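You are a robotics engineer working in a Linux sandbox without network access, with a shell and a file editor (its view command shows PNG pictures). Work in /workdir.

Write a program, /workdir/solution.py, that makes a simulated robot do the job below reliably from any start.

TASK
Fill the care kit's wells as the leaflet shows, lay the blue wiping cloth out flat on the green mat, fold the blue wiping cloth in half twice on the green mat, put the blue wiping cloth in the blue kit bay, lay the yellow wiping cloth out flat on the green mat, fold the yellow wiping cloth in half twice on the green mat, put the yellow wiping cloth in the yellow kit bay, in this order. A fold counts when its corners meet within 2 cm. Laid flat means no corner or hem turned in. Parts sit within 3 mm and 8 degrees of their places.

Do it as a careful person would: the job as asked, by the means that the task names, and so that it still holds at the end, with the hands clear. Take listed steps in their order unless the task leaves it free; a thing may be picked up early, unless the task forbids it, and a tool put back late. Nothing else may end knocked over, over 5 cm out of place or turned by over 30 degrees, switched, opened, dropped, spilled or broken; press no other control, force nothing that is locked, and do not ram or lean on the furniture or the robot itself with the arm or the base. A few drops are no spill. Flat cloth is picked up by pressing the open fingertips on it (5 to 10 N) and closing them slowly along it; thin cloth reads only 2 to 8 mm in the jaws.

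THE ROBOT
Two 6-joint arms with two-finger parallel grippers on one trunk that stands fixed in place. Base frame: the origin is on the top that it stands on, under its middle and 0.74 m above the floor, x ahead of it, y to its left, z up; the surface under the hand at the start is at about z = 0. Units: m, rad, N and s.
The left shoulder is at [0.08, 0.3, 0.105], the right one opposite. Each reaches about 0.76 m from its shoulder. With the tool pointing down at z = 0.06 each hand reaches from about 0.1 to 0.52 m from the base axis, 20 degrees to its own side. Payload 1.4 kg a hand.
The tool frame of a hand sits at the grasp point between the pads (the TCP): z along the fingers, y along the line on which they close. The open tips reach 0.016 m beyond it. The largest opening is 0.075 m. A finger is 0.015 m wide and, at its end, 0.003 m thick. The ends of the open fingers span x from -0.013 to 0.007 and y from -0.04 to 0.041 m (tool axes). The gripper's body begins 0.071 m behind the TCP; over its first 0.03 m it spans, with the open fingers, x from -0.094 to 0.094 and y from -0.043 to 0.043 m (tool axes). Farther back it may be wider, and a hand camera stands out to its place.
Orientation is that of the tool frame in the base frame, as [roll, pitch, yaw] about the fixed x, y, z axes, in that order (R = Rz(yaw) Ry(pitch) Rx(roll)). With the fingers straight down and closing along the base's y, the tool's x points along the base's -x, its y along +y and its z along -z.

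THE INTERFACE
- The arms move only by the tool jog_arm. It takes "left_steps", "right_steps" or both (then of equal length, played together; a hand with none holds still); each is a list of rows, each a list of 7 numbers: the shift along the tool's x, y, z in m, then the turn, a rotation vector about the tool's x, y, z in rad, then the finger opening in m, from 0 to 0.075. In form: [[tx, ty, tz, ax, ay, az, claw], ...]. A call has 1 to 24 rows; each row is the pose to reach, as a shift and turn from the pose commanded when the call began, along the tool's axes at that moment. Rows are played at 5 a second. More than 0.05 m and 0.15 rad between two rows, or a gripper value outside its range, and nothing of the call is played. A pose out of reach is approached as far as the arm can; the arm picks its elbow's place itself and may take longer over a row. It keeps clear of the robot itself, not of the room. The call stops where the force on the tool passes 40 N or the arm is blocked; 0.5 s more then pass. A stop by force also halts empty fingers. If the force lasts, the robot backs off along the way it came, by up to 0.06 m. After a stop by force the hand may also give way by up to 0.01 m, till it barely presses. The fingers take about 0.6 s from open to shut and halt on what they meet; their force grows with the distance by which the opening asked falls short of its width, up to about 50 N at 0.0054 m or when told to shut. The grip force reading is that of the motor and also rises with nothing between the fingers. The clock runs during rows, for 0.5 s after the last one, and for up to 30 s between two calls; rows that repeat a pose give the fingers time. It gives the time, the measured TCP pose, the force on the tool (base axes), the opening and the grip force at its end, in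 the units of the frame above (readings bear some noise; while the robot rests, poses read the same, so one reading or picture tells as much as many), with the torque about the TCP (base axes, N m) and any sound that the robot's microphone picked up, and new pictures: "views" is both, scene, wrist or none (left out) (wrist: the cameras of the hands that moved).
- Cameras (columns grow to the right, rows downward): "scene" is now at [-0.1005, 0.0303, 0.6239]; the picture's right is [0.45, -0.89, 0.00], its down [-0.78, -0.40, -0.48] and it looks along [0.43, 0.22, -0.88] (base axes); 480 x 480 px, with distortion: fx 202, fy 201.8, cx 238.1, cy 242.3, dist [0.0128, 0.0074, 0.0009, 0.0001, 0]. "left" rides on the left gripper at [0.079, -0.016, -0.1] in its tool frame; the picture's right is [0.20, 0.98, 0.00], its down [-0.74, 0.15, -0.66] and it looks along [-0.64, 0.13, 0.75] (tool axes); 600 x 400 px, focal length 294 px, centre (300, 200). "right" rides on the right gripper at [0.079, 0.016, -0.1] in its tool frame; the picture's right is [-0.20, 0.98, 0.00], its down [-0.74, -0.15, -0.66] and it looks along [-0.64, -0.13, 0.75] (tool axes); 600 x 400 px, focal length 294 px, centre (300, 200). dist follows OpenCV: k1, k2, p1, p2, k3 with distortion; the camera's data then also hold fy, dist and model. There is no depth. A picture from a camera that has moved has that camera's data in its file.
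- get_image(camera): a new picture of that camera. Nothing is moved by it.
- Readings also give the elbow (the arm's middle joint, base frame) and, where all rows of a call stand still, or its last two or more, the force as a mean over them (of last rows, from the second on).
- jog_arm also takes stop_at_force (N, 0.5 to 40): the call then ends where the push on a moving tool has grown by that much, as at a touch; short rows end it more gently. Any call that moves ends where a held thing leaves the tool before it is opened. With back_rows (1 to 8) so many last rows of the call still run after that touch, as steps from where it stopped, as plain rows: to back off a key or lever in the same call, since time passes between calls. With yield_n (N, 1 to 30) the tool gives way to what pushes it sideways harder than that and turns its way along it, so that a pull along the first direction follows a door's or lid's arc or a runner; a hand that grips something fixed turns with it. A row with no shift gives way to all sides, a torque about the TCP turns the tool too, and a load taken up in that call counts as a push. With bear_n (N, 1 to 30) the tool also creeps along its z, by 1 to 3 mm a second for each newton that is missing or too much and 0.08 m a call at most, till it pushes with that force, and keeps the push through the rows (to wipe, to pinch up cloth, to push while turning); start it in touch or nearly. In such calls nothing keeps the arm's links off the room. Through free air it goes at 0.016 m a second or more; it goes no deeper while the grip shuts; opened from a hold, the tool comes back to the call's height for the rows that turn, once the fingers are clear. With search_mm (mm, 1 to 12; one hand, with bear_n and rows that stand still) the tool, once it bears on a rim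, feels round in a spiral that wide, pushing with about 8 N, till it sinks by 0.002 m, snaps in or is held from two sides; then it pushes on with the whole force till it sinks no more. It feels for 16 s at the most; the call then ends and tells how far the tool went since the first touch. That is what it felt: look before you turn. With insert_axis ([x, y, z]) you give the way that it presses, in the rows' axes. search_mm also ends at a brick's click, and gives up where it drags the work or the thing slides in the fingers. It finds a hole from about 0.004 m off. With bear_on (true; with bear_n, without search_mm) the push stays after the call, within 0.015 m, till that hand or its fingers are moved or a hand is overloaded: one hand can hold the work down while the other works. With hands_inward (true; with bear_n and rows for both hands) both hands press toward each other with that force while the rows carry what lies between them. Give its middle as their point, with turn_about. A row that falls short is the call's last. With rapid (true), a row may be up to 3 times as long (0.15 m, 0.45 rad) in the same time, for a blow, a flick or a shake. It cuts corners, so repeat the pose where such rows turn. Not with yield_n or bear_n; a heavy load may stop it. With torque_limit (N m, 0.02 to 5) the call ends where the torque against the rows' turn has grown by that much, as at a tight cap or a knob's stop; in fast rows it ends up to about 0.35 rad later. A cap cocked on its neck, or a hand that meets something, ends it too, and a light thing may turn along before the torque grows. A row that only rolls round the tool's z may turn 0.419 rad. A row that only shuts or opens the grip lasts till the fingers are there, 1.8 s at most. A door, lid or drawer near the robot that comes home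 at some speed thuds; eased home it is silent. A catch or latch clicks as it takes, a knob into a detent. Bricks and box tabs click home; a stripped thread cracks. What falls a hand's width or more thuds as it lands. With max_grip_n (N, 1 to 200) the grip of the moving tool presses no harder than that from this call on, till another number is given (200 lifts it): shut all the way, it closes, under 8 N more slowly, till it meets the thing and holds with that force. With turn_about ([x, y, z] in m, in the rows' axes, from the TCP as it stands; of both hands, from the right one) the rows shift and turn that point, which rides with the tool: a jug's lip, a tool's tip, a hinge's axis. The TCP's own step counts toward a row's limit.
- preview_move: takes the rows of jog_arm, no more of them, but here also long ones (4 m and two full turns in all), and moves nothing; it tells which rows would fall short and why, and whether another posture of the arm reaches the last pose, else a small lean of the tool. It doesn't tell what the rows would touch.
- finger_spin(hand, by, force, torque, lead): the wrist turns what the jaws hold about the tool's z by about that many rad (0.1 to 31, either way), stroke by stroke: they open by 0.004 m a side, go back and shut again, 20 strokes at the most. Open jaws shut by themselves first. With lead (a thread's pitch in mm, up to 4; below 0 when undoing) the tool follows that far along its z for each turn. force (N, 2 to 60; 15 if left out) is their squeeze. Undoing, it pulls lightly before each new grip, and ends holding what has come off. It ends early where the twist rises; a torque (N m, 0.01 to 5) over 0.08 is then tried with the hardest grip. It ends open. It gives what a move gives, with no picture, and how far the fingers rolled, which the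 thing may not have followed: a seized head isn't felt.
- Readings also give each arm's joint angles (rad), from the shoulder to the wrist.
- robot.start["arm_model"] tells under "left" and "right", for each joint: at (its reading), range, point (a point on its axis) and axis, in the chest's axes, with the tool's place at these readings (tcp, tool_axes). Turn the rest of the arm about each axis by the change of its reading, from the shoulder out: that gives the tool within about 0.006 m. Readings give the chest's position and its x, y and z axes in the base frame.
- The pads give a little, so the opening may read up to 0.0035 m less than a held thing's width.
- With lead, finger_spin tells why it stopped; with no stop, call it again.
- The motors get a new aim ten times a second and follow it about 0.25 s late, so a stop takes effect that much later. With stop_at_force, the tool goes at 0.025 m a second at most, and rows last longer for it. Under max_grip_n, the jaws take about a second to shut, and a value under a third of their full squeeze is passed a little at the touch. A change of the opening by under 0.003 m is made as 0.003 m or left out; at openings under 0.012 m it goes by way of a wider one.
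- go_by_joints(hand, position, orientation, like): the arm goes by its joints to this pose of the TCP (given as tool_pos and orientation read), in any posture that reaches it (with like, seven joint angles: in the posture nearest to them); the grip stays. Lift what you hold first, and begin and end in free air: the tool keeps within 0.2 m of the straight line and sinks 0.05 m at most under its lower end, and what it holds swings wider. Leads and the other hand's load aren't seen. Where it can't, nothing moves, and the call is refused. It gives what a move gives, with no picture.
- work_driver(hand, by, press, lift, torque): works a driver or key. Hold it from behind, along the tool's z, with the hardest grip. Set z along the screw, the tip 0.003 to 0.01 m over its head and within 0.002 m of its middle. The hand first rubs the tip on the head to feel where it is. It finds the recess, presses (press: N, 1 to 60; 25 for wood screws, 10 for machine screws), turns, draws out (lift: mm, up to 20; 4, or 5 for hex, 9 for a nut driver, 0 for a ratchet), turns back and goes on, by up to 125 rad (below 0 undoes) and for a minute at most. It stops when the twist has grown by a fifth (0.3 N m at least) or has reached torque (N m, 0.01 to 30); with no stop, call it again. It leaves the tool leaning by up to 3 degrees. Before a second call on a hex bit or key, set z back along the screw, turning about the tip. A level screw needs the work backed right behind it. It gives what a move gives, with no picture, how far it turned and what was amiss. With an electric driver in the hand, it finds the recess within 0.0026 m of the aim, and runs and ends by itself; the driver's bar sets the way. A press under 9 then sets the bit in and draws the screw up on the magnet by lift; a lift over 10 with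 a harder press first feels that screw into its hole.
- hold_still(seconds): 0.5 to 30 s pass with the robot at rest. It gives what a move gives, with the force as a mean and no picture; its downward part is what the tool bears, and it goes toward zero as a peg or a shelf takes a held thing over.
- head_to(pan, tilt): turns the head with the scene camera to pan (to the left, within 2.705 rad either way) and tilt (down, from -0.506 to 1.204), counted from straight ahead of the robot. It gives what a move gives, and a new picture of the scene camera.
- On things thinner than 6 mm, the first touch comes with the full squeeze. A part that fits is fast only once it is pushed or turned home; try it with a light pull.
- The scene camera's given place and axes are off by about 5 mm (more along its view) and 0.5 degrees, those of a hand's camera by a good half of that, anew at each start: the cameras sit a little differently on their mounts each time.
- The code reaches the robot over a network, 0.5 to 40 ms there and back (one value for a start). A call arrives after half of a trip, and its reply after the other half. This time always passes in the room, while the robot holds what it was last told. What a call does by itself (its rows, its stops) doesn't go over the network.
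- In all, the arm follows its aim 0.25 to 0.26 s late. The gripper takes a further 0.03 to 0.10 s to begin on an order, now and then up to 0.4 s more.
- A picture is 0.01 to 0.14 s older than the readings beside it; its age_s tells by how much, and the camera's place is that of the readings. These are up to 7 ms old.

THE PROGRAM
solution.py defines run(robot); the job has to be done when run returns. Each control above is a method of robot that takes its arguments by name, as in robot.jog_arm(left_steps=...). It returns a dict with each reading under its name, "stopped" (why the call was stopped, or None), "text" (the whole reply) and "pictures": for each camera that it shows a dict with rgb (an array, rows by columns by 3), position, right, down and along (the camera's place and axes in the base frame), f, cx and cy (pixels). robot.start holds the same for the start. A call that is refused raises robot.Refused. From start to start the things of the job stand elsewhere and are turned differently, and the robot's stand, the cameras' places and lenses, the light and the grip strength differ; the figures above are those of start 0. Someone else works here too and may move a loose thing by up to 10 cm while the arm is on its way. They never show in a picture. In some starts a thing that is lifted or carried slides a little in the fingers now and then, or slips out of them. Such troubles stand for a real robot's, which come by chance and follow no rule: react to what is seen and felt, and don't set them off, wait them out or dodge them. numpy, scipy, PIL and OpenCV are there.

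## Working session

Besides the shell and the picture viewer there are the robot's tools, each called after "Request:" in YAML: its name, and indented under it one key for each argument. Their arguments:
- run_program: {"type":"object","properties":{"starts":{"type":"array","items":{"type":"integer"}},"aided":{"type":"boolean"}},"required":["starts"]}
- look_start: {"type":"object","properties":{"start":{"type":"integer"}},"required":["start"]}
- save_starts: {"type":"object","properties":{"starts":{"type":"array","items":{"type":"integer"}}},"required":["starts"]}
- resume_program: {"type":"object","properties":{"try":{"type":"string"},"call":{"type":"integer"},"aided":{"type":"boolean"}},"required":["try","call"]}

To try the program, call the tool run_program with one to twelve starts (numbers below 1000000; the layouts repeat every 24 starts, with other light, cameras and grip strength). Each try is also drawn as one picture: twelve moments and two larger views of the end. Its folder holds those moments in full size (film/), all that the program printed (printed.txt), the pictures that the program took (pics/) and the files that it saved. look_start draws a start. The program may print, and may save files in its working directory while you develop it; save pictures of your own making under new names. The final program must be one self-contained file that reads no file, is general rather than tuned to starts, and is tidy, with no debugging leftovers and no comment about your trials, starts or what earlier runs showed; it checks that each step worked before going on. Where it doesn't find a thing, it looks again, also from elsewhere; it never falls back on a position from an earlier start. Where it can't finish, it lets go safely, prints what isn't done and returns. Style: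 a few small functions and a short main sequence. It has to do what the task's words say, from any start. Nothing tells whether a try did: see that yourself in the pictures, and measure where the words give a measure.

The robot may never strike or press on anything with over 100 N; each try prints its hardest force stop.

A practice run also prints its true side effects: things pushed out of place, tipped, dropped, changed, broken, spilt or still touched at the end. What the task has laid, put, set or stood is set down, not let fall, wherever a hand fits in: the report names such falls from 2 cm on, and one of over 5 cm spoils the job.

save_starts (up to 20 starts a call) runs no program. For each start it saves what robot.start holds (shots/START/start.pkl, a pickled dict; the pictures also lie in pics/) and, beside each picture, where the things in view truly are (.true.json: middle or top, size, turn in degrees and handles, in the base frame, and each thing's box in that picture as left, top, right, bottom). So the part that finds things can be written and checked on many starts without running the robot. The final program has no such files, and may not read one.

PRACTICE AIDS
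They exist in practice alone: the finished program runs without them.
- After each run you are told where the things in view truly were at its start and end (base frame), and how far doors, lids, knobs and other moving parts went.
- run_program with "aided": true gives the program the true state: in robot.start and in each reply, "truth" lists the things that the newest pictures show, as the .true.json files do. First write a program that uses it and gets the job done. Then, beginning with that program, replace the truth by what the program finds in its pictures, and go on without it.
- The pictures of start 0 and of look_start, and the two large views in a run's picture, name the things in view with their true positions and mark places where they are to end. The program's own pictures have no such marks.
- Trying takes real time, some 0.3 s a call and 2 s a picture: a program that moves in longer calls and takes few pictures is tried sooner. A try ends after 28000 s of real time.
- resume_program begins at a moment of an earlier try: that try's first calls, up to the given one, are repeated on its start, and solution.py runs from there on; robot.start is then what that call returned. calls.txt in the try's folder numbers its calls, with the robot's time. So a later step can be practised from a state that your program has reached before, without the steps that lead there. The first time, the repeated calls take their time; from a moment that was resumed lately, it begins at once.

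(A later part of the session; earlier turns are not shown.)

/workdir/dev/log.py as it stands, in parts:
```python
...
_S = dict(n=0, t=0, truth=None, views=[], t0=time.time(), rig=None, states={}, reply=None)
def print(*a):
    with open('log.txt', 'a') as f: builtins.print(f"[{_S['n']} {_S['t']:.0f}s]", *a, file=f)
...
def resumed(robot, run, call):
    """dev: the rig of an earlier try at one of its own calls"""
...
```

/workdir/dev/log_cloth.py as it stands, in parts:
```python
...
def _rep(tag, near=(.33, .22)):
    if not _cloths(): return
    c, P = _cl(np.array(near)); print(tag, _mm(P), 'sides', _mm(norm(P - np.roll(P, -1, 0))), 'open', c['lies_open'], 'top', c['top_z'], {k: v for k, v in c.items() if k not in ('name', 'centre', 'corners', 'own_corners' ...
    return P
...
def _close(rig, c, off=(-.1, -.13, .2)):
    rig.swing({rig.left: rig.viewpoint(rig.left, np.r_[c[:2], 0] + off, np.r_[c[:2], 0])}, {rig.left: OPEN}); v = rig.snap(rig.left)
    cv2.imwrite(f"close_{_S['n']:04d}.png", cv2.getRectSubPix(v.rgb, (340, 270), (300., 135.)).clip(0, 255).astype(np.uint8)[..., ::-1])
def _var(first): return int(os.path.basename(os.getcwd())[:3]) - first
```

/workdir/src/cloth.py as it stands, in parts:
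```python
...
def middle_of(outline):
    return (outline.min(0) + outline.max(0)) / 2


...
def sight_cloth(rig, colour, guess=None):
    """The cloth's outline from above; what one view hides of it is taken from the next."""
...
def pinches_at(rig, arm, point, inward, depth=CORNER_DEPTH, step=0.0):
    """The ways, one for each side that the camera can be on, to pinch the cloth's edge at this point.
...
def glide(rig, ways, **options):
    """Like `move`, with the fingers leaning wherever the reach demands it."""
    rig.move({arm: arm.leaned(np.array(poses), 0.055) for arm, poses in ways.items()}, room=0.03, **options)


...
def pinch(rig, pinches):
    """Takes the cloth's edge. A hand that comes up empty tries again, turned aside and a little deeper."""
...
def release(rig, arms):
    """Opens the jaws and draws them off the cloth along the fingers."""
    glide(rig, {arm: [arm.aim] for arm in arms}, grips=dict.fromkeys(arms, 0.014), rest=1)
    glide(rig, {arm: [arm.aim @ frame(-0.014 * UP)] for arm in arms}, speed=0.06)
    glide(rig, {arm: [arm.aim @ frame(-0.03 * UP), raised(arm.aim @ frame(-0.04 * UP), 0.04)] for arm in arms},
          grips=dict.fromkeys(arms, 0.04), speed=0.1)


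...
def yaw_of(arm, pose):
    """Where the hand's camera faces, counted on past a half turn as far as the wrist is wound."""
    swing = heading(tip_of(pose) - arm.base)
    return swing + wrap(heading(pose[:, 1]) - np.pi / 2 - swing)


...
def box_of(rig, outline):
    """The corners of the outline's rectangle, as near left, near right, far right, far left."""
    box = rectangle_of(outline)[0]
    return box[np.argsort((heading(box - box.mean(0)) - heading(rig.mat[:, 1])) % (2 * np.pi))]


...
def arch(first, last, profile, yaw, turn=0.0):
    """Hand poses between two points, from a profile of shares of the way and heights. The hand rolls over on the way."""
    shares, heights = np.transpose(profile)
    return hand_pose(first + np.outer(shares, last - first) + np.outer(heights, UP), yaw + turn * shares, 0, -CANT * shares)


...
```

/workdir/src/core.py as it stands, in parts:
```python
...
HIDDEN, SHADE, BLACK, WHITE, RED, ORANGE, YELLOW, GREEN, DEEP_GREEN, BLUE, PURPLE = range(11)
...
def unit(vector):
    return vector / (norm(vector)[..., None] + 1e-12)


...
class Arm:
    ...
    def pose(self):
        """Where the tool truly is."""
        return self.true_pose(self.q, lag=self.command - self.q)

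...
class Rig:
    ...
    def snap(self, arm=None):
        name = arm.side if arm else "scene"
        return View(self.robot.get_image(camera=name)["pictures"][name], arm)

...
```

```bash
cd /workdir && cat dev/m_f1.py dev/log_cloth.py dev/log.py dev/build.sh dev/folds.py; cat tmp/ed.py
```

```text
def _gaps(tag, near):
    P = _rep(tag, near)
    if P is None: return
    D = P[:, None] - P; d = np.sort(norm(D[..., :2])[np.triu_indices(4, 1)]); d3 = np.sort(norm(D)[np.triu_indices(4, 1)])
    print('RESULT', tag, *((_mm(d[:2]), _mm(d3[:2])) if tag == 'half' else (_mm(d[-1]), _mm(d3[-1]))))


def run(robot):
    k = int(os.getcwd().split('start')[-1]); dry = os.environ.get('DRY'); rig = Rig(robot) if not dry else resumed(robot, '010_start1', 163)
    if not dry: find_mat_and_tray(rig); fill_wells(rig)
    _spy('release', True); _spy('nip')
    rise(rig, rig.left); luck = np.random.default_rng(k)
    for colour in (BLUE, YELLOW):
        print('CLOTH', colour)
        for attempt in range(2):
            try:
                o = spread(rig, colour, luck, rig.mat[:3, 3] if attempt else None) if not dry else sight_cloth(rig, colour); box = box_of(rig, o)
                print('FOLD1'); fold_across(rig, o)
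                o = sight_cloth(rig, colour, apply(rig.mat, (.07, 0, 0))); _gaps('half', (.4, .25))
                if abs(area_of(o) / SIDE ** 2 - .5) > .09: raise Trouble('bad half')
                _close(rig, box[3], (-.03, -.03, .24)); _close(rig, box[2], (-.03, .03, .24))
                print('FOLD2'); fold_along(rig, o)
                o = sight_cloth(rig, colour, apply(rig.mat, (.07, -.07, 0))); _gaps('quarter', (.4, .2))
                if abs(area_of(o) / SIDE ** 2 - .25) > .07: raise Trouble('bad quarter')
                _close(rig, box[2], (-.03, .03, .24))
                print('BAY'); put_in_bay(rig, colour, o)
                c = apply(rig.tray, (BAY_X[colour], 0, 0)); rise(rig, rig.left); _close(rig, c, (0, -.03, .3)); _gaps('bay', c[:2]); break
            except Trouble as t:
                print('TROUBLE', t); set_down(rig)
                if 'lie flat' in str(t): return
        else: return
def _cloths():
    return _true('wiping cloth')
def _cl(near):
    c = min(_cloths(), key=lambda o: norm(np.array(o['centre'][:2]) - near[:2]))
    return c, apply(np.linalg.inv(_W()), np.array(c['own_corners']))
def _mm(P): return (np.array(P) * 1000).round().astype(int).tolist()
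def _rep(tag, near=(.33, .22)):
    if not _cloths(): return
    c, P = _cl(np.array(near)); print(tag, _mm(P), 'sides', _mm(norm(P - np.roll(P, -1, 0))), 'open', c['lies_open'], 'top', c['top_z'], {k: v for k, v in c.items() if k not in ('name', 'centre', 'corners', 'own_corners', 'lies_open', 'top_z')} or '')
    return P
def _top(view, pts=None):
    grid = np.stack(np.meshgrid(np.arange(.72, -.22, -.001), np.arange(.62, .02, -.001), [.004]), -1)[:, :, 0][..., [1, 0, 2]]
    return cv2.remap(view.rgb, view.project(grid).astype(np.float32), None, cv2.INTER_LINEAR).clip(0, 255).astype(np.uint8)
def _px(p): return (int(round((.72 - p[1]) * 1000)), int(round((.62 - p[0]) * 1000)))
def _save():
    c = _px(_S['mid']); im = cv2.getRectSubPix(_S['top'], (480, 440), (float(c[0]), float(c[1])))
    cv2.imwrite(_S['topname'], im[..., ::-1])
def _over(labels, rig, *a, **k):
    view = _S['cur']
    if _S.get('prev') is not None:
        hid = np.unpackbits(view.meta['hidden']).reshape(view.labels.shape) > 0; hid = ndimage.binary_dilation(hid, iterations=4)
        view.meta['merged'] = view.labels.astype(np.uint8).tobytes().__len__()
        v = View.__new__(View); v.__dict__.update(view.__dict__); v.rgb = np.where(hid[..., None], _S['prev'].rgb, view.rgb); _S['over'] = v
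_after(Rig, 'snap', lambda v, *a, **k: _S.update(prev=_S.get('cur'), cur=v))
_after(None, 'overlook', _over)
def _sight(o, rig, colour, *a, **k):
    box, stray = rectangle_of(o); _S.update(top=_top(_S['over']), mid=middle_of(o), topname=f"top_{_S['n']:04d}.png")
    print('SIGHT v', _S['over'].meta['k'], 'area', round(area_of(o) / SIDE ** 2, 2), 'stray', round(stray * 1000, 1), *((_mm(box[:, :2]), _mm(sides_of(box))) if stray < .03 else ()))
    P = _rep('  truth', _S['mid'])
    for p in o[::2]: cv2.circle(_S['top'], _px(p), 0, (255, 255, 255), -1)
    for c in corners_of(o): cv2.putText(_S['top'], f'{c.merit:.1f}', _px(c.point - .012 * c.inward + [-.005, .012, 0]), 0, .45, (0, 0, 0), 1)
    if P is not None:
        for i, p in enumerate(P): cv2.circle(_S['top'], _px(p), 2, (255, 0, 0), -1); cv2.putText(_S['top'], str(i), _px(p + [.004, -.004, 0]), 0, .45, (255, 0, 0), 1)
    _save()
_after(None, 'sight_cloth', _sight)
_pinch = pinch
def pinch(rig, pinches, *a, **k):
    for arm, w in pinches.items():
        t = tip_of(w.pose)
        if 'top' in _S: cv2.line(_S['top'], _px(t - .018 * w.inward), _px(t + .018 * w.inward), (255, 0, 255) if arm.side == 'left' else (255, 128, 0), 2); _save()
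    print('PINCH', [(arm.side, _mm(tip_of(w.pose)[:2]), 'yaw', round(np.degrees(heading(w.pose[:, 1]) - np.pi / 2)), 'tilt', round(np.degrees(np.arccos(min(1, -w.pose[2, 2])))), round(float(w.cost), 2)) for arm, w in pinches.items()])
    try: return _pinch(rig, pinches, *a, **k)
    finally: print('  widths', [arm.width for arm in pinches])
_release = release
def release(rig, outward, *a, **k):
    print('  release at', [_mm(tip_of(m.pose)) for m in outward], 'aim', [_mm(tip_of(m.aim)) for m in outward], [m.width for m in outward]); return _release(rig, outward, *a, **k)
def _spy(name, before=False):
    f = globals()[name]
    def g(rig, *a, **k):
        def shot(tag):
            for m in rig.arms:
                if tip_of(m.aim)[2] < .15: rig.snap(m)
            _rep(f'    {tag} {name}', (.33, .27))
        if before: shot('before')
        out = f(rig, *a, **k); shot('after'); return out
    globals()[name] = g
_after(None, 'nip', lambda o, rig, p: print('  nip', [(a.side, a.width) for a in p]))
def _close(rig, c, off=(-.1, -.13, .2)):
    rig.swing({rig.left: rig.viewpoint(rig.left, np.r_[c[:2], 0] + off, np.r_[c[:2], 0])}, {rig.left: OPEN}); v = rig.snap(rig.left)
    cv2.imwrite(f"close_{_S['n']:04d}.png", cv2.getRectSubPix(v.rgb, (340, 270), (300., 135.)).clip(0, 255).astype(np.uint8)[..., ::-1])
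def _var(first): return int(os.path.basename(os.getcwd())[:3]) - first


# ======== DEV LOGGING (not part of the final program)
import builtins, os, pickle, time, traceback, functools
np.set_printoptions(suppress=True, linewidth=220, precision=4)
_S = dict(n=0, t=0, truth=None, views=[], t0=time.time(), rig=None, states={}, reply=None)
def print(*a):
    with open('log.txt', 'a') as f: builtins.print(f"[{_S['n']} {_S['t']:.0f}s]", *a, file=f)
class _Tap:
    def __init__(s, robot): s._r = robot; s.start = robot.start; s.Refused = robot.Refused
    def __getattr__(s, name):
        def call(**k):
            g = _S['rig']
            if g: _S['states'][_S['n']] = (g.state.copy(), g.doubt.astype(np.float64) if name != 'x' else None, [(a.command, a.goal, a.grip) for a in g.arms])
            r = getattr(s._r, name)(**k); _S['n'] += 1; _S['t'] = r.get('time', _S['t'])
            if 'left_tool_pos' in r: _S['reply'] = {a: b for a, b in r.items() if a != 'pictures'}
            if r.get('truth'): _S['truth'] = r['truth']
            known = ('time', 'left_', 'right_', 'left joints allow', 'right joints allow', 'chest', 'head pan', 'stops so far', 'stopped in')
            extra = [l for l in r.get('text', '').split('\n') if l and not l.startswith(known) and name != 'get_image']
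            if r.get('stopped') or extra: print('REPLY', name, r.get('stopped'), extra)
            return r
        return call
def _after(owner, name, post):
    f = getattr(owner, name) if owner else globals()[name]
    @functools.wraps(f)
    def g(*a, **k):
        out = f(*a, **k)
        try: post(out, *a, **k)
        except Exception: print('LOGERR', traceback.format_exc())
        return out
    if owner: setattr(owner, name, g)
    else: globals()[name] = g
def _snap(v, rig, arm=None):
    name = arm.side if arm else 'scene'
    v.meta = dict(k=len(_S['views']), call=_S['n'], cam=name, truth=_S['truth'], width=arm and arm.width, focal=v.focal, centre=v.centre, mat=rig.mat, tray=rig.tray,
                  pose=arm.camera(arm.errors) if arm else v.pose, tool=arm and arm.pose, tools=[a.pose for a in rig.arms], hidden=np.packbits(v.labels == HIDDEN))
    _S['views'].append(v.meta)
def _reg(v, rig, view, arm): v.meta.update(pose=v.pose, mat=rig.mat, tray=rig.tray, tool=arm and arm.pose)
_after(Rig, 'snap', _snap); _after(Rig, 'register', _reg)
_S['plays'] = []
_after(Rig, 'play', lambda o, rig, *a, **k: _S['plays'].append((_S['n'], [(a.command, a.q, _S['reply'][a.side + '_ft_force'], _S['reply'][a.side + '_ft_torque'], a.width) for a in rig.arms])))
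_after(Rig, '__init__', lambda o, rig, robot: _S.update(rig=rig))
def _W(): return level(.335, .25) @ np.linalg.inv(_S['rig'].mat)
def _true(name): return [o for o in _S['truth'] or [] if o['name'] == name]
def _show(T): return f"{(T[:3, 3] * 1000).round(1)} {np.degrees(turn_of(T)).round(1)}"
def resumed(robot, run, call):
    """dev: the rig of an earlier try at one of its own calls"""
    d = pickle.load(open(f'/workdir/runs/{run}/dev.pkl', 'rb')); rig = Rig.__new__(Rig); rig.robot = robot
    st, doubt, arms = d['states'][call]; rig.state = st.copy(); rig.doubt = doubt.copy(); rig.arms = rig.left, rig.right = Arm.__new__(Arm), Arm.__new__(Arm)
    last = [p for n, p in d['plays'] if n <= call][-1]
    for a, (c, g, w), m, sl, p in zip(rig.arms, arms, d['arms'], (Rig.LEFT, Rig.RIGHT), last):
        a.__dict__.update(m); a.errors = rig.state[sl]; a.command, a.goal, a.grip, a.q, a.width = c, g, w, p[1], p[4]
    _S['rig'] = rig; _S['n'] = call; _S['plays'].append((call, last))
    return rig
_run = run
def run(robot):
    try: _run(_Tap(robot))
    except Exception as e: print('Traceback', ' > '.join(f'{f.name}:{f.lineno}' for f in traceback.extract_tb(e.__traceback__) if f.name != 'g'), repr(e))
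    g = _S['rig']; _S['states'][_S['n']] = (g.state.copy(), g.doubt, [(a.command, a.goal, a.grip) for a in g.arms])
    last = None
    for n, s in _S['states'].items():
        if last is not None and (s[1] == last).all(): _S['states'][n] = (s[0], last, s[2])
        else: last = s[1]
    pickle.dump(dict(plays=_S['plays'], views=_S['views'], states=_S['states'], arms=[a.__dict__ for a in g.arms]), open('dev.pkl', 'wb'))
    print('END real', round(time.time() - _S['t0']), 'cpu', round(time.process_time()), 'pics', len(_S['views']))
#!/bin/bash
# build.sh [main file] : dev build with logging
cd /workdir; cat src/core.py src/parts.py $(ls src/cloth.py 2>/dev/null) ${1:-src/main.py} dev/log.py dev/log_parts.py $(ls dev/log_cloth.py 2>/dev/null) > solution.py; python3 -c "import solution"
"""folds.py RUNGLOB: corner errors of fold 1 from the logs"""
import sys,glob,re,ast,numpy as np
for f in sorted(glob.glob(f'/workdir/runs/{sys.argv[1]}*/log.txt')):
    L=open(f).read().split('\n'); arr=lambda l:np.array(ast.literal_eval(re.search(r'\[\[.*?\]\]',l).group()))
    for i,l in enumerate(L):
        if l.endswith('FOLD1'):
            F=arr(L[i-1]); B=arr(L[i-2]); c=F[:,:2].mean(0); order=np.argsort((np.arctan2(*(F[:,:2]-c).T[::-1])-np.pi/2)%(2*np.pi)); F=F[order]; B=B[np.argsort((np.arctan2(*(B-c).T[::-1])-np.pi/2)%(2*np.pi))]
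            H=[m for m in L[i:i+30] if '] half' in m]
            if not H: continue
            H=arr(H[0])[order]; R=[m for m in L[i:i+30] if 'release at' in m and m.count('[')>7][0]; w=re.findall(r'\[([0-9., ]*)\]$',R)[0]; T=arr(R); n=sum(' nip [' in m for m in L[i:L.index(R)])
            print(f.split('/')[-2][-2:],l.split()[0][1:],'flat-box',[(*(F[k,:2]-B[k]).tolist(),int(F[k,2])) for k in range(4)],'nips',n,w)
            print('      top-box',[(*(H[k,:2]-B[3-k]).tolist(),int(H[k,2])) for k in (0,1)],'bot-box',[(*(H[k,:2]-B[k]).tolist(),int(H[k,2])) for k in (3,2)],'tip-box',[(T[k,:2]-B[3-k]).tolist() for k in (0,1)])
import re
def sub(path, old, new, count=1):
    s=open(path).read(); assert old in s, old[:60]; open(path,'w').write(s.replace(old,new,count))
def func(path, name, new, indent=''):
    """replace a whole def"""
    s=open(path).read(); a=s.index(f'\n{indent}def {name}(')+1
    m=re.search(r'\n\n+(?=' + (r'\S' if not indent else r'(?:    )?\S') + ')', s[a:]); b=a+m.start() if m else len(s.rstrip('\n'))
    new=new.strip('\n')
    open(path,'w').write(s[:a]+new+s[b:] if new else s[:a]+s[b:].lstrip('\n'))
C,P,L='/workdir/src/core.py','/workdir/src/parts.py','/workdir/src/cloth.py'
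```

```bash
cd /workdir && cat src/parts.py; cat src/main.py; cat dev/log_parts.py
```

```text
# ---------------------------------------------------------------- seeing the parts

STANDING_SPREAD = np.array([0.01, 0.01, 0.0003, 0.002, 0.002])
GRIPPED_SPREAD = np.array([0.002, 0.002, 0.0004, 0.012, 0.012, 0.004])
HELD_SPREAD = np.array([0.0006, 0.0005, 0.002, 0.006, 0.03, 0.02])
LIKE_ENOUGH = 0.6


def band_sides(part, band, count):
    """A band as a prism: its corners at height zero, and the outward direction of the side after each."""
    if part.round:
        angles = np.arange(count) * 2 * np.pi / count
        return ahead(angles) * band[2], ahead(angles + np.pi / count)
    corners = np.array([(1, -1, 0), (1, 1, 0), (-1, 1, 0), (-1, -1, 0)]) * [*band[2:4], 0]
    points = np.linspace(corners, np.roll(corners, -1, 0), count // 4, endpoint=False, axis=1)
    return points.reshape(-1, 3), np.repeat(ahead(np.arange(4) * np.pi / 2), count // 4, 0)


def likeness(view, part, poses):
    """How well the picture's colours match the part at each of these poses; 1 at best."""
    eyes = apply(np.linalg.inv(poses), view.eye)[:, None]
    matched, total, spill = 0, 0, 0
    for band in part.bands:
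        ring, outward = band_sides(part, band, 12)
        ring = (ring + np.roll(ring, -1, 0)) / 2
        points = np.vstack([ring + UP * z for z in np.linspace(*band[:2], 7)[1::2]])
        normals = np.tile(outward, (3, 1)) * (band[1] - band[0]) * (band[2] + band[3]) / 3
        for end, sign in ((part.bands[0], -1), (part.bands[-1], 1)):
            if band is end:
                points = np.vstack([points, 0.8 * ring + UP * band[sign > 0]])
                normals = np.vstack([normals, np.tile(sign * UP * band[2] * band[3], (12, 1))])
        labels = view.label_at(view.project(apply(poses, points)))
        weights = (unit(eyes - points) * normals).sum(-1).clip(0) * (0.5 if band[4] == WHITE else 1)
        matched += (weights * np.where(labels == HIDDEN, 0.4, labels == band[4])).sum(1)
        total += weights.sum(1)
        if band[4] != WHITE:
            sideways = unit(np.cross(eyes, UP))
            beside = sideways * ((sideways * ring).sum(-1).max(1)[:, None, None] + 0.007)
            around = np.hstack([side * beside + UP * z for side in (-1, 1) for z in np.linspace(*band[:2], 3)])
            labels = view.label_at(view.project(apply(poses, around)))
            spill = np.maximum(spill, (labels == band[4]).mean(1))
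    return matched / total - 0.6 * spill


def part_edges(part, eye):
    """The part's outline and colour borders as seen from `eye`: points, tangents, outward directions, colours."""
    edges = []
    for index, band in enumerate(part.bands):
        corners, outward = band_sides(part, band, 48 if part.round else 24)
        middles, along = (corners + np.roll(corners, -1, 0)) / 2, np.cross(UP, outward)
        facing = ((eye - middles) * outward).sum(1) > 0
        found = [(point + UP * band[0], way, -UP) for point, way in zip(middles[facing], along[facing])]
        if band is part.bands[-1]:
            found += [(point + UP * band[1], way, UP) for point, way in zip(middles[~facing], along[~facing])]
        found += [(corner + UP * z, UP, unit(corner)) for corner in corners[facing != np.roll(facing, 1)]
                  for z in np.arange(band[0] + 0.002, band[1] - 0.001, 0.0025)]
        points, tangents, directions = np.reshape(found, (-1, 3, 3)).swapaxes(0, 1)
        seen = np.ones(len(points), bool)
        for above in part.bands[index + 1:]:
            for z in np.linspace(*above[:2], 3):
                cut = (points + (eye - points) * (z - points[:, 2:]) / (eye[2] - points[:, 2:]))[:, :2] / above[2:4]
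                seen &= (norm(cut) if part.round else np.abs(cut).max(1)) > 0.99
        edges.append((points[seen], tangents[seen], directions[seen], np.full(seen.sum(), band[4])))
    return [np.concatenate(values) for values in zip(*edges)]


def seek_edges(view, part, pose, reach):
    """The part's edge points, which of them the view shows within `reach` pixels, and where."""
    points, tangents, outward, colours = part_edges(part, apply(np.linalg.inv(pose), view.eye))
    return points, *view.edges(apply(pose, points), tangents @ pose[:3, :3].T, outward @ pose[:3, :3].T, colours, reach)


def edge_share(view, part, pose):
    return seek_edges(view, part, pose, 1)[1].mean()


def fit_part(view, part, pose, pivot, spread):
    """Fits the part's edges, letting it shift and turn in the frame `pivot` by about `spread`."""
    twist, inside = np.zeros(6), np.linalg.inv(pivot) @ pose
    for reach in (8, 5, 3, 2):
        twists = twist + 1e-6 * np.eye(7, 6, -1)
        poses = pivot @ frame(twists[:, :3], twists[:, 3:]) @ inside
        points, found, pixels, normals = seek_edges(view, part, poses[0], reach)
        misses = ((view.project(apply(poses, points[found])) - pixels) * normals).sum(-1)
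        twist += robust_step((misses[1:] - misses[0]).T / 1e-6, misses[0], np.diag(spread ** -2.0), twist, reach)[0]
    return pivot @ frame(twist[:3], twist[3:]) @ inside


def floor_height(rig, points):
    """The height of the table, the mat or the tray under these points."""
    on_mat = np.abs(apply(np.linalg.inv(rig.mat), points)[..., :2]).max(-1) < MAT_HALF
    x, y, _ = np.moveaxis(apply(np.linalg.inv(rig.tray), points), -1, 0)
    on_tray = (x > TRAY_BOX[0]) & (x < TRAY_BOX[1]) & (y > TRAY_BOX[2]) & (y < TRAY_BOX[3])
    in_bay = (np.abs(np.abs(x) - BAY_X[BLUE]) < BAY_HALF) & (np.abs(y) < BAY_HALF)
    return np.select([in_bay, on_tray, on_mat], [TRAY_FLOOR, TRAY_TOP, MAT_TOP], 0.0)


def spot_standing(rig, view, part, centre, reach, turned=True):
    """The likeness and the pose of the part where it best fits the view, within `reach` of the pose `centre`."""
    steps = np.arange(-reach, reach, 0.004)
    feet = apply(centre, np.stack(np.meshgrid(steps, steps, [0.0]), -1).reshape(-1, 3))
    feet[:, 2] = floor_height(rig, feet)
    key = next(band for band in part.bands if band[4] != WHITE)
    front = feet + UP * np.mean(key[:2]) + key[3] * unit((view.eye - feet) * [1, 1, 0])
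    feet = feet[(view.label_at(view.project(front)) == key[4]) & (feet[:, 2] < TRAY_TOP)
                & (norm(feet - rig.left.base) > 0.075)]
    if not len(feet):
        return 0, None
    turns = heading(centre[:, 0]) + np.radians(np.arange(0, 180, 6) if turned and not part.round else [0])
    poses = frame(feet, turns[:, None, None] * UP).reshape(-1, 4, 4)
    pose = poses[(likeness(view, part, poses) + 0.15 * (poses[:, 2, 3] == MAT_TOP)).argmax()]
    fit = fit_part(view, part, pose, pose, np.r_[STANDING_SPREAD, 0.2 if turned else 0.005])
    return likeness(view, part, fit[None])[0] - 0.1 * (pose[2, 3] != MAT_TOP), fit


def rise(rig, arm):
    """Draws the hand up and, where it is stretched far out, back."""
    out = (arm.aim[:3, 3] - arm.base) * [1, 1, 0]
    shift = UP * max(0, 0.17 - arm.aim[2, 3]) - unit(out) * max(0, norm(out) - 0.46)
    rig.move({arm: [arm.leaned(frame(share * shift) @ arm.aim, 0.01) for share in (0.33, 0.67, 1)]}, speed=0.2)


def survey(rig, wanted):
    """Looks over the mat, from one side after the other; gives the poses of those wanted parts that it sees."""
    best = dict.fromkeys(wanted, (LIKE_ENOUGH, None))
    rise(rig, rig.left)
    for eye, target in (((0, .16), (0, .02)), ((-.03, -.1), (-.03, .02)), ((.08, 0), (-.05, 0)), ((-.05, -.1), (0, -.17)),
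                        ((0, .25), (0, .3))):
        view = rig.look_from(rig.left, apply(rig.mat, (*eye, 0.36)), apply(rig.mat, (*target, 0)))
        for part in wanted:
            best[part] = max(best[part], spot_standing(rig, view, part, rig.mat, MAT_HALF + 0.09), key=lambda seen: seen[0])
        if min(score for score, _ in best.values()) > 0.78:
            break
    return {part: pose for part, (_, pose) in best.items() if pose is not None}


# ---------------------------------------------------------------- filling the wells

def hand_points(width):
    """Points on the fingers, the gripper's plate and the camera, in the tool's frame."""
    fingers = []
    for side in (-1, 1):
        tip, root, _ = finger_corners(width, side).reshape(3, 2, 2, 3)
        fingers.append(np.linspace(*np.linspace(tip, root, 9, axis=1), 6).reshape(-1, 3))
    plate = list(itertools.product(np.linspace(-0.094, 0.01, 7), np.linspace(-0.05, 0.05, 7), [-0.071]))
    camera = list(itertools.product((0.06, 0.08, 0.1), np.linspace(-0.036, 0.036, 5), (-0.08, -0.1, -0.12)))
    return np.vstack([*fingers, plate, camera])


def clearance(poses, points, others):
    """The least distance, for each pose, between these points and the parts in `others`."""
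    least = np.full(len(poses), 0.1)
    for part, place in others.items():
        if place is not None:
            local = apply(np.linalg.inv(place) @ poses, points)
            half, height = np.max(part.bands, 0)[2:4], part.bands[-1][1]
            aside = norm(local[..., :2]) - half[0] if part.round else (np.abs(local[..., :2]) - half).max(-1)
            least = np.minimum(least, np.maximum(aside, np.abs(local[..., 2] - height / 2) - height / 2).min(1))
    return least


def grip_width(part, hold):
    """The part's width between the jaws, given its pose in the tool's frame."""
    half = np.max(part.bands, 0)[2:4]
    return 2 * (half[0] if part.round else np.abs(hold[1, :2]) @ half)


def well_pose(rig, part):
    return rig.tray @ level(part.well_x, WELL_ROW, np.pi / 2, TRAY_FLOOR)


def rate_holds(rig, part, place, yaws, tilt, gap, others):
    """The best hand pose on the part at `place` among these yaws, with its merit (below zero: not usable)."""
    arm, tip = rig.left, apply(place, UP * part.grip_z)
    poses = hand_pose(tip, yaws, tilt)
    hold = np.linalg.inv(poses[0]) @ place
    room = np.minimum(arm.room(poses), arm.room(raised(poses, 0.042)))
    free = clearance(poses, hand_points(min(grip_width(part, hold) + gap, OPEN)), others)
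    sight = clearance(poses, np.linspace(arm.mount[:3, 3], hold[:3, 3]), others)
    off_base = norm((apply(poses, arm.mount[:3, 3]) - arm.base)[:, :2])
    twist = np.abs(wrap(yaws - heading(tip - arm.base)))
    merit = np.where((room > 0.03) & (free > 0.001) & (off_base > 0.085),
                     2 + 40 * free.clip(max=0.012) + 10 * sight.clip(max=0.02) + room.clip(max=0.3)
                     + 3 * off_base.clip(max=0.14) - 0.1 * twist, -9)
    return poses[merit.argmax()], merit.max()


def plan_carry(rig, part, place, goal, others):
    """The hand's poses to take the part at `place` and to set it at `goal`, or None."""
    plans = []
    for tilt in np.radians(np.arange(0, 45, 2)):
        ends = [rate_holds(rig, part, end, np.radians(np.arange(-130, 140, 10)) if part.round
                           else heading(end[None, :, 0]) + across, tilt, gap, others)
                for across in ([0] if part.round else [0, -np.pi / 2, np.pi])
                for end, gap in ((place, 0.022), (goal, 0.006))]
        plans += [(take[1] + put[1] - 2 * tilt ** 2, take[0], put[0]) for take, put in zip(ends[::2], ends[1::2])]
    merit, take, put = max(plans, key=lambda plan: plan[0])
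    return (take, put) if merit > 0 else None


def travel(rig, pose, others, load=np.zeros((0, 3)), grip=None):
    """Lifts the left hand as far as needed to clear the parts, swings it over and lowers it to the pose."""
    arm = rig.left
    points = np.vstack([hand_points(OPEN if grip else arm.width), load])
    for height in np.arange(0.04, 0.26, 0.015):
        ends = [arm.leaned(raised(end, max(0, height - apply(end, TIP)[2])), 0.02) for end in (arm.aim, pose)]
        way = arm.true_pose(np.linspace(*arm.solve(np.array(ends)), 40))
        if apply(way, points)[..., 2].min() > TRAY_TOP + 0.008 and clearance(way, points, others).min() > 0.012:
            break
    rig.move({arm: [ends[0], *way[4::5], arm.leaned(pose, 0)]}, grips={arm: grip or arm.grip})


def take_part(rig, part, pose, places, others):
    """Grips the standing part; gives its pose in the tool's frame."""
    arm, place = rig.left, places[part]
    width = grip_width(part, np.linalg.inv(pose) @ place)
    above = raised(pose, part.bands[-1][1] - part.grip_z + 0.012)
    travel(rig, arm.leaned(above, 0.02), {**others, **places}, grip=min(width + 0.022, OPEN))
    score, places[part] = spot_standing(rig, rig.look(arm), part, place, 0.012, turned=False)
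    if score < LIKE_ENOUGH or norm((places[part] - place)[:3, 3]) > 0.012:
        raise Trouble("it is no longer where it was seen")
    turn = 0 if part.round else wrap(heading(places[part][:, 0]) - heading(place[:, 0]), np.pi)
    pose = frame(places[part][:3, 3], UP * turn) @ frame(-place[:3, 3]) @ pose
    rig.move({arm: [raised(pose, 0.025), pose]}, speed=0.08)
    rig.settle(arm, pose)
    rig.set_grip(arm, [width + 0.012, width + 0.006, width + 0.002, 0, 0])
    if abs(arm.width - width) > 0.007:
        raise Trouble(f"the jaws closed to {arm.width} m")
    view = rig.look(arm)
    tool = tool_in(view, arm)
    place = level(*places[part][:2, 3], heading(place[:, 0]), place[2, 3])
    place = place @ level(0, 0, wrap(heading(tool[:, 1]) - heading(place[:, 0]), np.pi / 2))
    place = frame(tool[:3, 1] * (tool[:3, 1] @ (tool[:3, 3] - apply(place, UP * part.grip_z)))) @ place
    return np.linalg.inv(tool) @ fit_part(view, part, place, place, GRIPPED_SPREAD)


def tool_in(view, arm):
    """The tool's pose as the registered view of its camera gives it."""
    return view.pose @ np.linalg.inv(arm.camera(arm.errors)) @ arm.pose


def spot_held(view, arm, part, hold):
    """The part's pose in the tool's frame: `hold`, unless the view shows that it has slid."""
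    if abs(arm.width - grip_width(part, hold)) > 0.009:
        raise Trouble("it has slipped out of the fingers")
    tool = tool_in(view, arm)
    starts = [raised(tool, -drop) @ frame(turn=(0, pitch, 0)) @ hold for drop in (0, .005, .01, .015) for pitch in (0, -.15, .15)]
    fits = [fit_part(view, part, start, tool, HELD_SPREAD) for start in starts]
    scores = np.array([edge_share(view, part, fit) for fit in fits])
    fit = fits[scores.argmax() if scores.max() > scores[0] + 0.1 else 0]
    ends = view.project(apply(np.array([fit, tool @ hold]), [0 * UP, part.bands[-1][1] * UP]))
    return hold if norm(ends[0] - ends[1]).max() < 4 else np.linalg.inv(tool) @ fit


def hand_for(part, goal, hold, like):
    """The tool's pose that brings the held part to `goal`, turned as near to the pose `like` as its shape allows."""
    spin = heading((like @ hold)[:, 0]) - heading(goal[:, 0])
    return goal @ level(0, 0, spin if part.round else spin - wrap(spin, np.pi)) @ np.linalg.inv(hold)


def let_go(rig, part):
    arm = rig.left
    arm.goal = arm.q
    rig.play({arm: arm.q[None]})
    rig.set_grip(arm, [arm.width + 0.008] * 2)
    rig.move({arm: [arm.leaned(raised(arm.aim, by), 0.01) for by in (0.03, part.bands[-1][1] - part.grip_z + 0.018)]},
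             speed=0.07)


def insert(rig, part, hold, twist):
    """Lines the held part up over its well, feels round for the opening and sets it down; tells whether it is in."""
    arm, depth = rig.left, TRAY_TOP - TRAY_FLOOR
    pose = hand_for(part, well_pose(rig, part) @ level(0, 0, twist), hold, arm.pose)
    rig.move({arm: [raised(pose, depth + 0.003)]}, speed=0.04)
    rig.settle(arm, raised(pose, depth + 0.003))
    for aside in (0 * UP, *0.0025 * ahead(np.arange(6) * np.pi / 3)):
        rig.move({arm: frame(aside + np.outer((depth + 0.005, depth - 0.01), UP)) @ pose}, speed=0.03, trimmed=True)
        if (arm.pose @ hold)[2, 3] < TRAY_TOP - 0.0045:
            rig.move({arm: [raised(arm.pose, TRAY_FLOOR - (arm.pose @ hold)[2, 3] - 0.003)]}, speed=0.03)
        if (arm.pose @ hold)[2, 3] < TRAY_FLOOR + 0.009:
            return True
    rig.move({arm: [raised(pose, depth + 0.008)]}, speed=0.04)
    return False


def stow_part(rig, part, places, stowed):
    """Brings one part to its well, or else to a handier place on the mat; tells whether it is in the well."""
    arm, others = rig.left, {**stowed, **{other: place for other, place in places.items() if other is not part}}
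    if part not in places:
        raise Trouble("it is not to be seen")
    if not part.round:
        view = rig.look_from(arm, apply(places[part], 0.24 * UP), places[part][:3, 3])
        places[part] = fit_part(view, part, places[part], places[part], np.r_[STANDING_SPREAD, 0.2])
    well = well_pose(rig, part)
    for goal in (well, *(rig.mat @ level(x, y, 1.1, MAT_TOP) for y in (0.1, 0.03, -0.04) for x in (0.03, 0.1, -0.04))):
        if plan := plan_carry(rig, part, places[part], goal, others):
            break
    else:
        raise Trouble("there is no room to grip it")
    hold = take_part(rig, part, plan[0], places, stowed)
    foot = apply(hold, band_sides(part, part.bands[0], 12)[0])
    travel(rig, raised(hand_for(part, goal, hold, plan[1]), 0.028), others, foot)
    if goal is well:
        for twist in (0, 0.04, -0.04):
            hold = spot_held(rig.look(arm), arm, part, hold)
            if insert(rig, part, hold, twist):
                let_go(rig, part)
                return True
        goal = places[part]
        travel(rig, raised(hand_for(part, goal, hold, plan[0]), 0.028), others, foot)
    hold = spot_held(rig.look(arm), arm, part, hold)
    rig.move({arm: [arm.leaned(raised(hand_for(part, goal, hold, arm.pose), -0.002), 0)]}, speed=0.04)
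    let_go(rig, part)
    return False


def fill_wells(rig):
    stowed = {}
    for part in PARTS:
        for attempt in range(3):
            try:
                if stow_part(rig, part, survey(rig, PARTS[len(stowed):]), stowed):
                    break
            except Trouble as trouble:
                print(f"{part.name}: {trouble}")
                let_go(rig, part)
        stowed[part] = well_pose(rig, part)


def run(robot):
    rig = Rig(robot)
    find_mat_and_tray(rig)
    fill_wells(rig)
    rise(rig, rig.left)
    rig.look_from(rig.left, apply(rig.tray, (0, 0.02, 0.33)), apply(rig.tray, (0, WELL_ROW, 0)))
def _cmp(part, pose):
    t = _true(part.name); P = _W() @ pose
    if not t: return ''
    return f"vs truth {((apply(P, UP * part.bands[-1][1] / 2) - t[0]['centre']) * 1000).round(1)} tilt {np.degrees(np.arccos(min(1,P[2, 2]))):.1f}/{t[0].get('tilt')}" + ('' if part.round else f" yaw {np.degrees(heading(P[:, 0])):.0f}/{t[0]['yaw']}")
_after(None, 'survey', lambda o, rig, wanted: print('survey missing', [p.name for p in wanted if p not in o]))
_after(None, 'plan_carry', lambda o, rig, part, place, goal, others: print('PLAN', part.name, place[:2, 3], o and [(np.degrees(heading(-p[:, 0])).round(), np.degrees(np.arccos(-p[2, 2])).round()) for p in o].__repr__().replace('np.float64','')))
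_after(None, 'take_part', lambda o, rig, part, *a: print(' took', rig.left.width, _cmp(part, rig.left.pose @ o)))
_after(None, 'spot_held', lambda o, view, arm, part, hold: (_S.update(hold=o, part=part), print(' held v', view.meta['k'], 'slid', _show(o @ np.linalg.inv(hold)), seek_edges(view, part, tool_in(view, arm) @ o, 1)[1].mean().round(2), 'shot', _show(np.linalg.inv(arm.pose @ o) @ tool_in(view, arm) @ o), _cmp(part, tool_in(view, arm) @ o))))
def _foot(o, rig, **k):
    if _S.get('part'):
        T = rig.left.pose @ _S['hold']; print('    foot', ((T - well_pose(rig, _S['part']))[:3, 3] * 1000).round(1), np.degrees(T[:2, 2]).round(1), _S['reply']['left_ft_force'], rig.left.width)
        if rig.left.grip > 0: _S['part'] = None
_after(Rig, 'jog', _foot)
```

```bash
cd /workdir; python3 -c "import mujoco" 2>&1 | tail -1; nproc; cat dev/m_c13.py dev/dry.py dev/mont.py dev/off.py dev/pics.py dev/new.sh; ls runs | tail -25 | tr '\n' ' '
```

```text
2


def run(robot):
    rig = resumed(robot, '033_start1', 347); L = rig.left
    _spy('smooth'); _spy('drag')
    for at, by in ((.004, .02), (.001, .02), (.01, .03)):
        rig.snap(); P = _cl(np.array((.38, .22)))[1]; inw = unit((P.mean(0) - P[3]) * [1, 1, 0])
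        drag(rig, P[3] + at * inw, inw * by)
        smooth(rig, P[3] - .005 * inw, inw, .055, .07)
"""dry run of solution.py on a mock robot (perfect tracking, grey pictures). args: run whose last truth is used"""
import sys,os,pickle,numpy as np
sys.path.insert(0,'/workdir'); os.makedirs('/tmp/'+os.environ.get('N','025')+'_start'+os.environ.get('K','1'),exist_ok=True); os.chdir('/tmp/'+os.environ.get('N','025')+'_start'+os.environ.get('K','1')); open('log.txt','w')
import solution as S
start=pickle.load(open('/workdir/shots/1/start.pkl','rb'))
views=pickle.load(open(f'/workdir/runs/{sys.argv[1] if len(sys.argv)>1 else "010_start1"}/dev.pkl','rb'))['views']
truth=[v['truth'] for v in views if v['truth'] and sum(o['name']=='wiping cloth' for o in v['truth'])==2][-1]
class Refused(Exception): pass
class R:
    start=start; Refused=Refused; t=0
    def reply(s,**k): return dict(time=R.t,stopped=None,text='',truth=truth,**k)
    def head_to(s,**k): return s.reply()
    def hold_still(s,**k): return s.reply()
    def get_image(s,camera):
        p=dict(start['pictures'][camera]); p['rgb']=p['rgb']*0+150; return s.reply(pictures={camera:p})
    def jog_arm(s,**k):
        out={}
        for a in S._S['rig'].arms:
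            q,w=a.q,a.width
            if a.side+'_steps' in k:
                rows=np.array(k[a.side+'_steps']); P=S.frame(rows[:,:3],rows[:,3:6]); st=np.linalg.inv(np.r_[[np.eye(4)],P[:-1]])@P; m=3 if k.get('rapid') else 1
                if S.norm(st[:,:3,3]).max()>.05*m or S.norm(S.turn_of(st)).max()>.15*m: raise Refused('row too long')
                q=a.inverse(a.chain(a.command)[-1]@a.tool@P[-1]); w=max(rows[-1,6],.003); n=len(rows)
            out.update({a.side+'_joint angles':np.insert(q,2,0),a.side+'_gripper_width':w,a.side+'_ft_force':[0]*3,a.side+'_ft_torque':[0]*3,a.side+'_tool_pos':[0]*3})
        R.t+=n/5+.5
        return s.reply(**out)
os.environ['DRY']='1'
def rect(x0,x1,y0,y1):
    c=np.array([(x0,y0,.004),(x1,y0,.004),(x1,y1,.004),(x0,y1,.004)])*[.1475,.1475,1]
    return S.apply(S.level(.335,.25)@S.LAID_OUT,np.vstack([np.linspace(a,b,int(S.norm(a-b)/.002),endpoint=False) for a,b in zip(c,np.roll(c,-1,0))]))
RECT=dict(f=rect(-1,1,-1,1),n=rect(-1,0,-1,1),q=rect(-1,0,-1,0),N=rect(0,1,-1,1),Q=rect(0,1,-1,0))
import itertools; O=pickle.load(open("/workdir/tmp/outlines.pkl","rb")); O=itertools.cycle([RECT[k] if k in RECT else O[int(k)] for k in os.environ.get("FROM","7").split(",")]); S.sight_cloth=lambda rig,*a,**k:(S.overlook(rig,np.array([.33,.24,0])),next(O))[1]
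S.run(R()); L=open('log.txt').read().split('\n'); print('\n'.join(l[:200] for l in (L[-14:] if any('Traceback' in l for l in L) else L[-40:])))
#!/usr/bin/env python3
"""mont.py out cols scale files..."""
import sys,os
from PIL import Image,ImageDraw
out,cols,sc,*fs=sys.argv[1:]; cols=int(cols); sc=float(sc)
ims=[Image.open(f).convert('RGB') for f in fs]; ims=[i.resize((int(i.width*sc),int(i.height*sc)),Image.LANCZOS) for i in ims]
w=max(i.width for i in ims);h=max(i.height for i in ims)
M=Image.new('RGB',(w*min(cols,len(ims)),h*((len(ims)+cols-1)//cols)))
for k,(i,f) in enumerate(zip(ims,fs)):
    ImageDraw.Draw(i).text((3,3),os.path.basename(f)[:-4],fill=(255,0,0)); M.paste(i,(w*(k%cols),h*(k//cols)))
M.save(out)
"""offline helper: exec this; views(run) rebuilds the registered views of a dev run"""
import sys,glob,pickle,json,os,time
sys.path.insert(0,'/workdir/dev'); from viz import *
exec(''.join(open(f'/workdir/src/{n}.py').read() for n in ('core','parts','cloth') if os.path.exists(f'/workdir/src/{n}.py')))
np.set_printoptions(suppress=True,linewidth=200,precision=3)
_D={}
def dev(run):
    if run not in _D: _D[run]=pickle.load(open(f'/workdir/runs/{run}/dev.pkl','rb'))
    return _D[run]
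class FakeArm: base=np.array([.06,.3,0])
def getview(run,k):
    d=dev(run); m=d['views'][k]; k=m['k']
    fs=sorted(glob.glob(f'/workdir/runs/{run}/pics/*.png'),key=lambda f:int(os.path.basename(f).split('_')[0]))[-len(d['views']):]
    f=fs[k]; assert m['cam'] in f,(f,m['cam'])
    j=json.load(open(f[:-4]+'.json')); P=m['pose']
    pic=dict(rgb=cv2.imread(f)[...,::-1],f=m['focal'][0],fy=m['focal'][1],cx=m['centre'][0]+.5,cy=m['centre'][1]+.5,position=P[:3,3],right=P[:3,0],down=P[:3,1],along=P[:3,2])
    if 'dist' in j: pic['dist']=j['dist']
    v=View(pic); v.labels[np.unpackbits(m['hidden']).reshape(v.labels.shape)>0]=HIDDEN; v.meta=m; v.file=f
    class G: mat=m['mat']; tray=m['tray']; left=FakeArm
    v.rig=G; v.W=level(.335,.25)@np.linalg.inv(m['mat'])
    return v
def dots(im,px,c,s=1,r=1):
    for p in np.reshape(px,(-1,2)): cv2.circle(im,(int(round((p[0]+.5)*s-.5)),int(round((p[1]+.5)*s-.5))),r,c,-1)
def crop_part(v,part,pose,s=3,R=100):
    im=cv2.resize(v.rgb,None,fx=s,fy=s,interpolation=cv2.INTER_CUBIC).clip(0,255).astype(np.uint8); lb=cv2.resize(PAL[v.labels],None,fx=s,fy=s,interpolation=cv2.INTER_NEAREST)
    pts,found,px,n=seek_edges(v,part,pose,3)
    dots(im,v.project(apply(pose,pts)),(255,0,0),s,2); dots(im,px,(0,255,255),s,2)
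    c=v.project(apply(pose,UP*part.bands[-1][1]/2))*s
    return [cv2.getRectSubPix(i,(2*R*s*3//4,2*R*s*3//4),tuple(map(float,c))) for i in (im,lb)]
"""pics.py RUN from to [cam]: files of the run's own pictures between these call numbers"""
import sys,pickle,glob,os
run=sys.argv[1]; V=pickle.load(open(f'/workdir/runs/{run}/dev.pkl','rb'))['views']
fs=sorted(glob.glob(f'/workdir/runs/{run}/pics/*.png'),key=lambda f:int(os.path.basename(f).split('_')[0]))[-len(V):]
print(' '.join(f for f,v in zip(fs,V) if int(sys.argv[2])<=v['call']<=int(sys.argv[3]) and (len(sys.argv)<5 or v['cam']==sys.argv[4]) and (v['tool'] is None or v['tool'][2,3]<.2)))
#!/bin/bash
# new.sh RUN [cam]: the pictures that a resumed run took itself
cd /workdir; n=$(grep -o 'pics [0-9]*' runs/$1*/log.txt | tail -1 | cut -d' ' -f2); ls runs/$1*/pics/*.png | sort -V | tail -$n | grep "${2:-png}"
040_start11 040_start2 040_start4 040_start5 040_start8 040_start9 041_start9 042_start9 043_start9 044_start9 045_start9 046_start9 047_start9 048_start24 048_start25 048_start26 048_start27 048_start28 048_start29 048_start30 048_start31 048_start32 048_start33 048_start34 048_start35 
```

```bash
cd /workdir && cat dev/m_d2.py; cat runs/047_start9/log.txt | cut -c1-220 | head -40; grep -h "END real" runs/04[1-7]*/log.txt; grep -h "END real" runs/048*/log.txt
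```

```text
def tips(a): return (apply(a.pose, [TIP + (0, a.width / 2, 0), TIP - (0, a.width / 2, 0)]))
def nip2(rig, way, force, lead, tag):
    L = rig.left; W = way.depth + PINCH_GAP
    def show(t):
        T = tips(L); d = (T - way.point) @ way.inward; o = np.argsort(d); print('   ', t, 'outer/inner d', _mm(d[o]), 'z', (T[o, 2] * 1000).round(1), 'w', L.width)
    come_down(rig, {L: way.pose}, {L: W}); rig.press([L], force); show('pressed')
    widths = np.r_[W, np.arange(W - 0.004, 0.0119, -0.004), 0, 0]
    path = L.solve(frame(np.outer((W - widths) / 2 + lead, way.inward)) @ way.pose); h = len(widths) // 2
    try:
        rig.play({L: path[:h]}, {L: widths[:h]}, True); show('half')
        rig.play({L: path[h:]}, {L: widths[h:]}, True); show('shut')
        ease_off(rig, [L], .012)
    except Trouble as t: print(t)
    base = L.aim; glide(rig, {L: [frame(.015 * way.inward + .04 * UP) @ base]}, speed=.08); show('lifted'); v = rig.snap(L)
    cv2.imwrite(f"close_{tag}.png", cv2.getRectSubPix(v.rgb, (400, 260), (300., 130.)).clip(0, 255).astype(np.uint8)[..., ::-1])
    glide(rig, {L: [base]}, speed=.08); release(rig, [L])
def run(robot):
    rig = resumed(robot, '040_start9', 459); L = rig.left
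    for n, (side, share, depth, step, force, lead) in enumerate(TESTS[_var(42)]):
        o = sight_cloth(rig, BLUE, np.array([.42, .25, 0])); box = box_of(rig, o)
        a, b = box[[(0, 3), (3, 2), (2, 1)][side],]; inw = np.cross(unit(b - a), UP); p = a + share * (b - a); p = o[norm(o - p).argmin()]
        print('TEST', n, side, share, depth, step, force, lead)
        nip2(rig, min(pinches_at(rig, L, p, inw, depth, step), key=lambda w: w.cost + .1 * w.pose[0, 0]), force, lead, n)
TESTS = [[(0, .5, .035, .0045, 5, 0), (2, .5, .028, .0035, 7, .006), (1, .5, .035, .0035, 5, .006), (1, .2, .045, .0055, 4, .006), (1, .8, .035, .002, 5, 0)]]
[463 703s] SIGHT v 1 area 0.51 stray 9.1 [[340, 107], [489, 97], [507, 398], [365, 405]] [150, 302, 143, 299]
[463 703s]   truth [[486, 98, 4], [497, 389, 3], [508, 388, 16], [488, 104, 5]] sides [291, 17, 285, 6] open 0.5 top 0.018 
[463 703s] VARIANT (0.2, 0.05) (0.03, 0)
[463 703s] PINCH [('left', [392, 391], 'yaw', -5, 'tilt', 5, 0.0)]
[468 713s]   nip [('left', 0.0021)]
[469 713s]     after nip [[482, 100, 5], [493, 394, 3], [507, 394, 12], [480, 108, 6]] sides [294, 17, 287, 8] open 0.48 top 0.034 
[469 713s]   widths [0.0021]
[471 717s]     before release [[481, 99, 3], [468, 116, 19], [486, 106, 12], [480, 103, 5]] sides [27, 22, 10, 5] open 0.26 top 0.033 
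[471 717s]   release at [[372, 127, 19]] aim [[371, 129, 16]] [0.0021]
[475 721s]     after release [[481, 99, 3], [468, 116, 19], [486, 106, 11], [480, 103, 5]] sides [27, 22, 9, 5] open 0.26 top 0.027 
[481 727s] SIGHT v 7 area 0.25 stray 8.4 [[335, 109], [488, 100], [497, 245], [349, 257]] [154, 146, 148, 148]
[481 727s]   truth [[481, 99, 3], [468, 116, 19], [486, 106, 11], [480, 103, 5]] sides [27, 22, 9, 5] open 0.26 top 0.027 
[481 727s] PINCH [('left', [422, 240], 'yaw', -4, 'tilt', 1, 0.0)]
[486 737s]   nip [('left', 0.0038)]
[487 737s]     after nip [[481, 99, 3], [454, 124, 19], [481, 104, 11], [479, 101, 5]] sides [40, 35, 7, 3] open 0.24 top 0.049 
[487 737s]   widths [0.0038]
[490 744s]     before release [[465, 466, 5], [439, 493, 21], [464, 469, 13], [464, 467, 7]] sides [41, 36, 6, 2] open 0.25 top 0.038 
[490 744s]   release at [[410, 607, 12]] aim [[411, 611, 17]] [0.0038]
[494 748s]     after release [[465, 466, 5], [441, 492, 21], [464, 469, 14], [464, 467, 7]] sides [39, 33, 7, 2] open 0.26 top 0.028 
[497 751s] END real 120 cpu 2 pics 12
[481 732s] END real 1964 cpu 2 pics 8
[539 799s] END real 230 cpu 3 pics 15
[481 727s] END real 49 cpu 1 pics 8
[481 727s] END real 52 cpu 1 pics 8
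[481 726s] END real 61 cpu 1 pics 8
[497 756s] END real 154 cpu 2 pics 12
[497 751s] END real 120 cpu 2 pics 12
[797 986s] END real 2676 cpu 54 pics 259
[683 973s] END real 2655 cpu 47 pics 214
[798 1149s] END real 2908 cpu 53 pics 222
[665 966s] END real 2396 cpu 45 pics 212
[677 968s] END real 2511 cpu 46 pics 209
[338 455s] END real 920 cpu 18 pics 78
[702 973s] END real 2655 cpu 48 pics 215
[681 983s] END real 2633 cpu 43 pics 216
[795 1142s] END real 2990 cpu 53 pics 252
[615 982s] END real 2380 cpu 47 pics 176
[735 889s] END real 2649 cpu 60 pics 247
[1116 1524s] END real 4149 cpu 84 pics 369
```

```bash
cd /workdir && cat > dev/m_g1.py <<'EOF'


def _hand(rig, arm=None):
    v = rig.snap(arm or rig.left); cv2.imwrite(f"close_{_S['n']:04d}.png", cv2.getRectSubPix(v.rgb, (400, 270), (300., 135.)).clip(0, 255).astype(np.uint8)[..., ::-1])

def run(robot):
    share, depth, step, high = TESTS[_var(49)]; print('VARIANT', share, depth, step, high)
    rig = resumed(robot, '040_start9', 459); arm = rig.left
    o = sight_cloth(rig, BLUE, np.array([.42, .25, 0])); box = box_of(rig, o)
    first, last = box[[0, 1]] + share * (box[[3, 2]] - box[[0, 1]])
    way = min(pinches_at(rig, arm, first, unit(last - first), depth, step), key=lambda each: each.pose[0, 0])
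    pinch(rig, {arm: way})
    profile = np.array([(0.05, 0.025), (0.25, 0.044), (0.5, 0.05), (0.7, 0.04), (0.87, 0.028), (1, 0.012)]); profile[:-1, 1] *= high
    poses = arch(first + 0.024 * way.inward, last - 0.022 * way.inward, profile, yaw_of(arm, way.pose))
    glide(rig, {arm: poses[:2]}, speed=.08); _hand(rig); _rep('lifted', (.4, .25))
    glide(rig, {arm: poses[2:]}, speed=.08, rest=3); release(rig, [arm])
    o = sight_cloth(rig, BLUE, np.array([.42, .2, 0])); _close(rig, middle_of(o), (-.06, .03, .22))
TESTS = [(.6, .040, 0, 1), (.7, .040, .004, 1), (.6, .046, .004, 1.5)]
EOF
dev/build.sh dev/m_g1.py && N=049 FROM=N python3 dev/dry.py 040_start9 | tail -5
```

```text
[468 11s]   widths [0.003]
[470 13s] lifted [[471, 516, 5], [446, 497, 35], [471, 469, 22], [467, 504, 5]] sides [43, 40, 39, 13] open 0.25 top 0.044 
[471 16s]   release at [[412, 113, 16]] aim [[413, 113, 16]] [0.003]
[480 26s] END real 1 cpu 2 pics 6
```

```bash
cd /workdir && ls runs | tail -3 && tail -3 dev/m_g1.py && grep -c TESTS solution.py
```

```text
048_start33
048_start34
048_start35
    glide(rig, {arm: poses[2:]}, speed=.08, rest=3); release(rig, [arm])
    o = sight_cloth(rig, BLUE, np.array([.42, .2, 0])); _close(rig, middle_of(o), (-.06, .03, .22))
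TESTS = [(.6, .040, 0, 1), (.7, .040, .004, 1), (.6, .046, .004, 1.5)]
2
```

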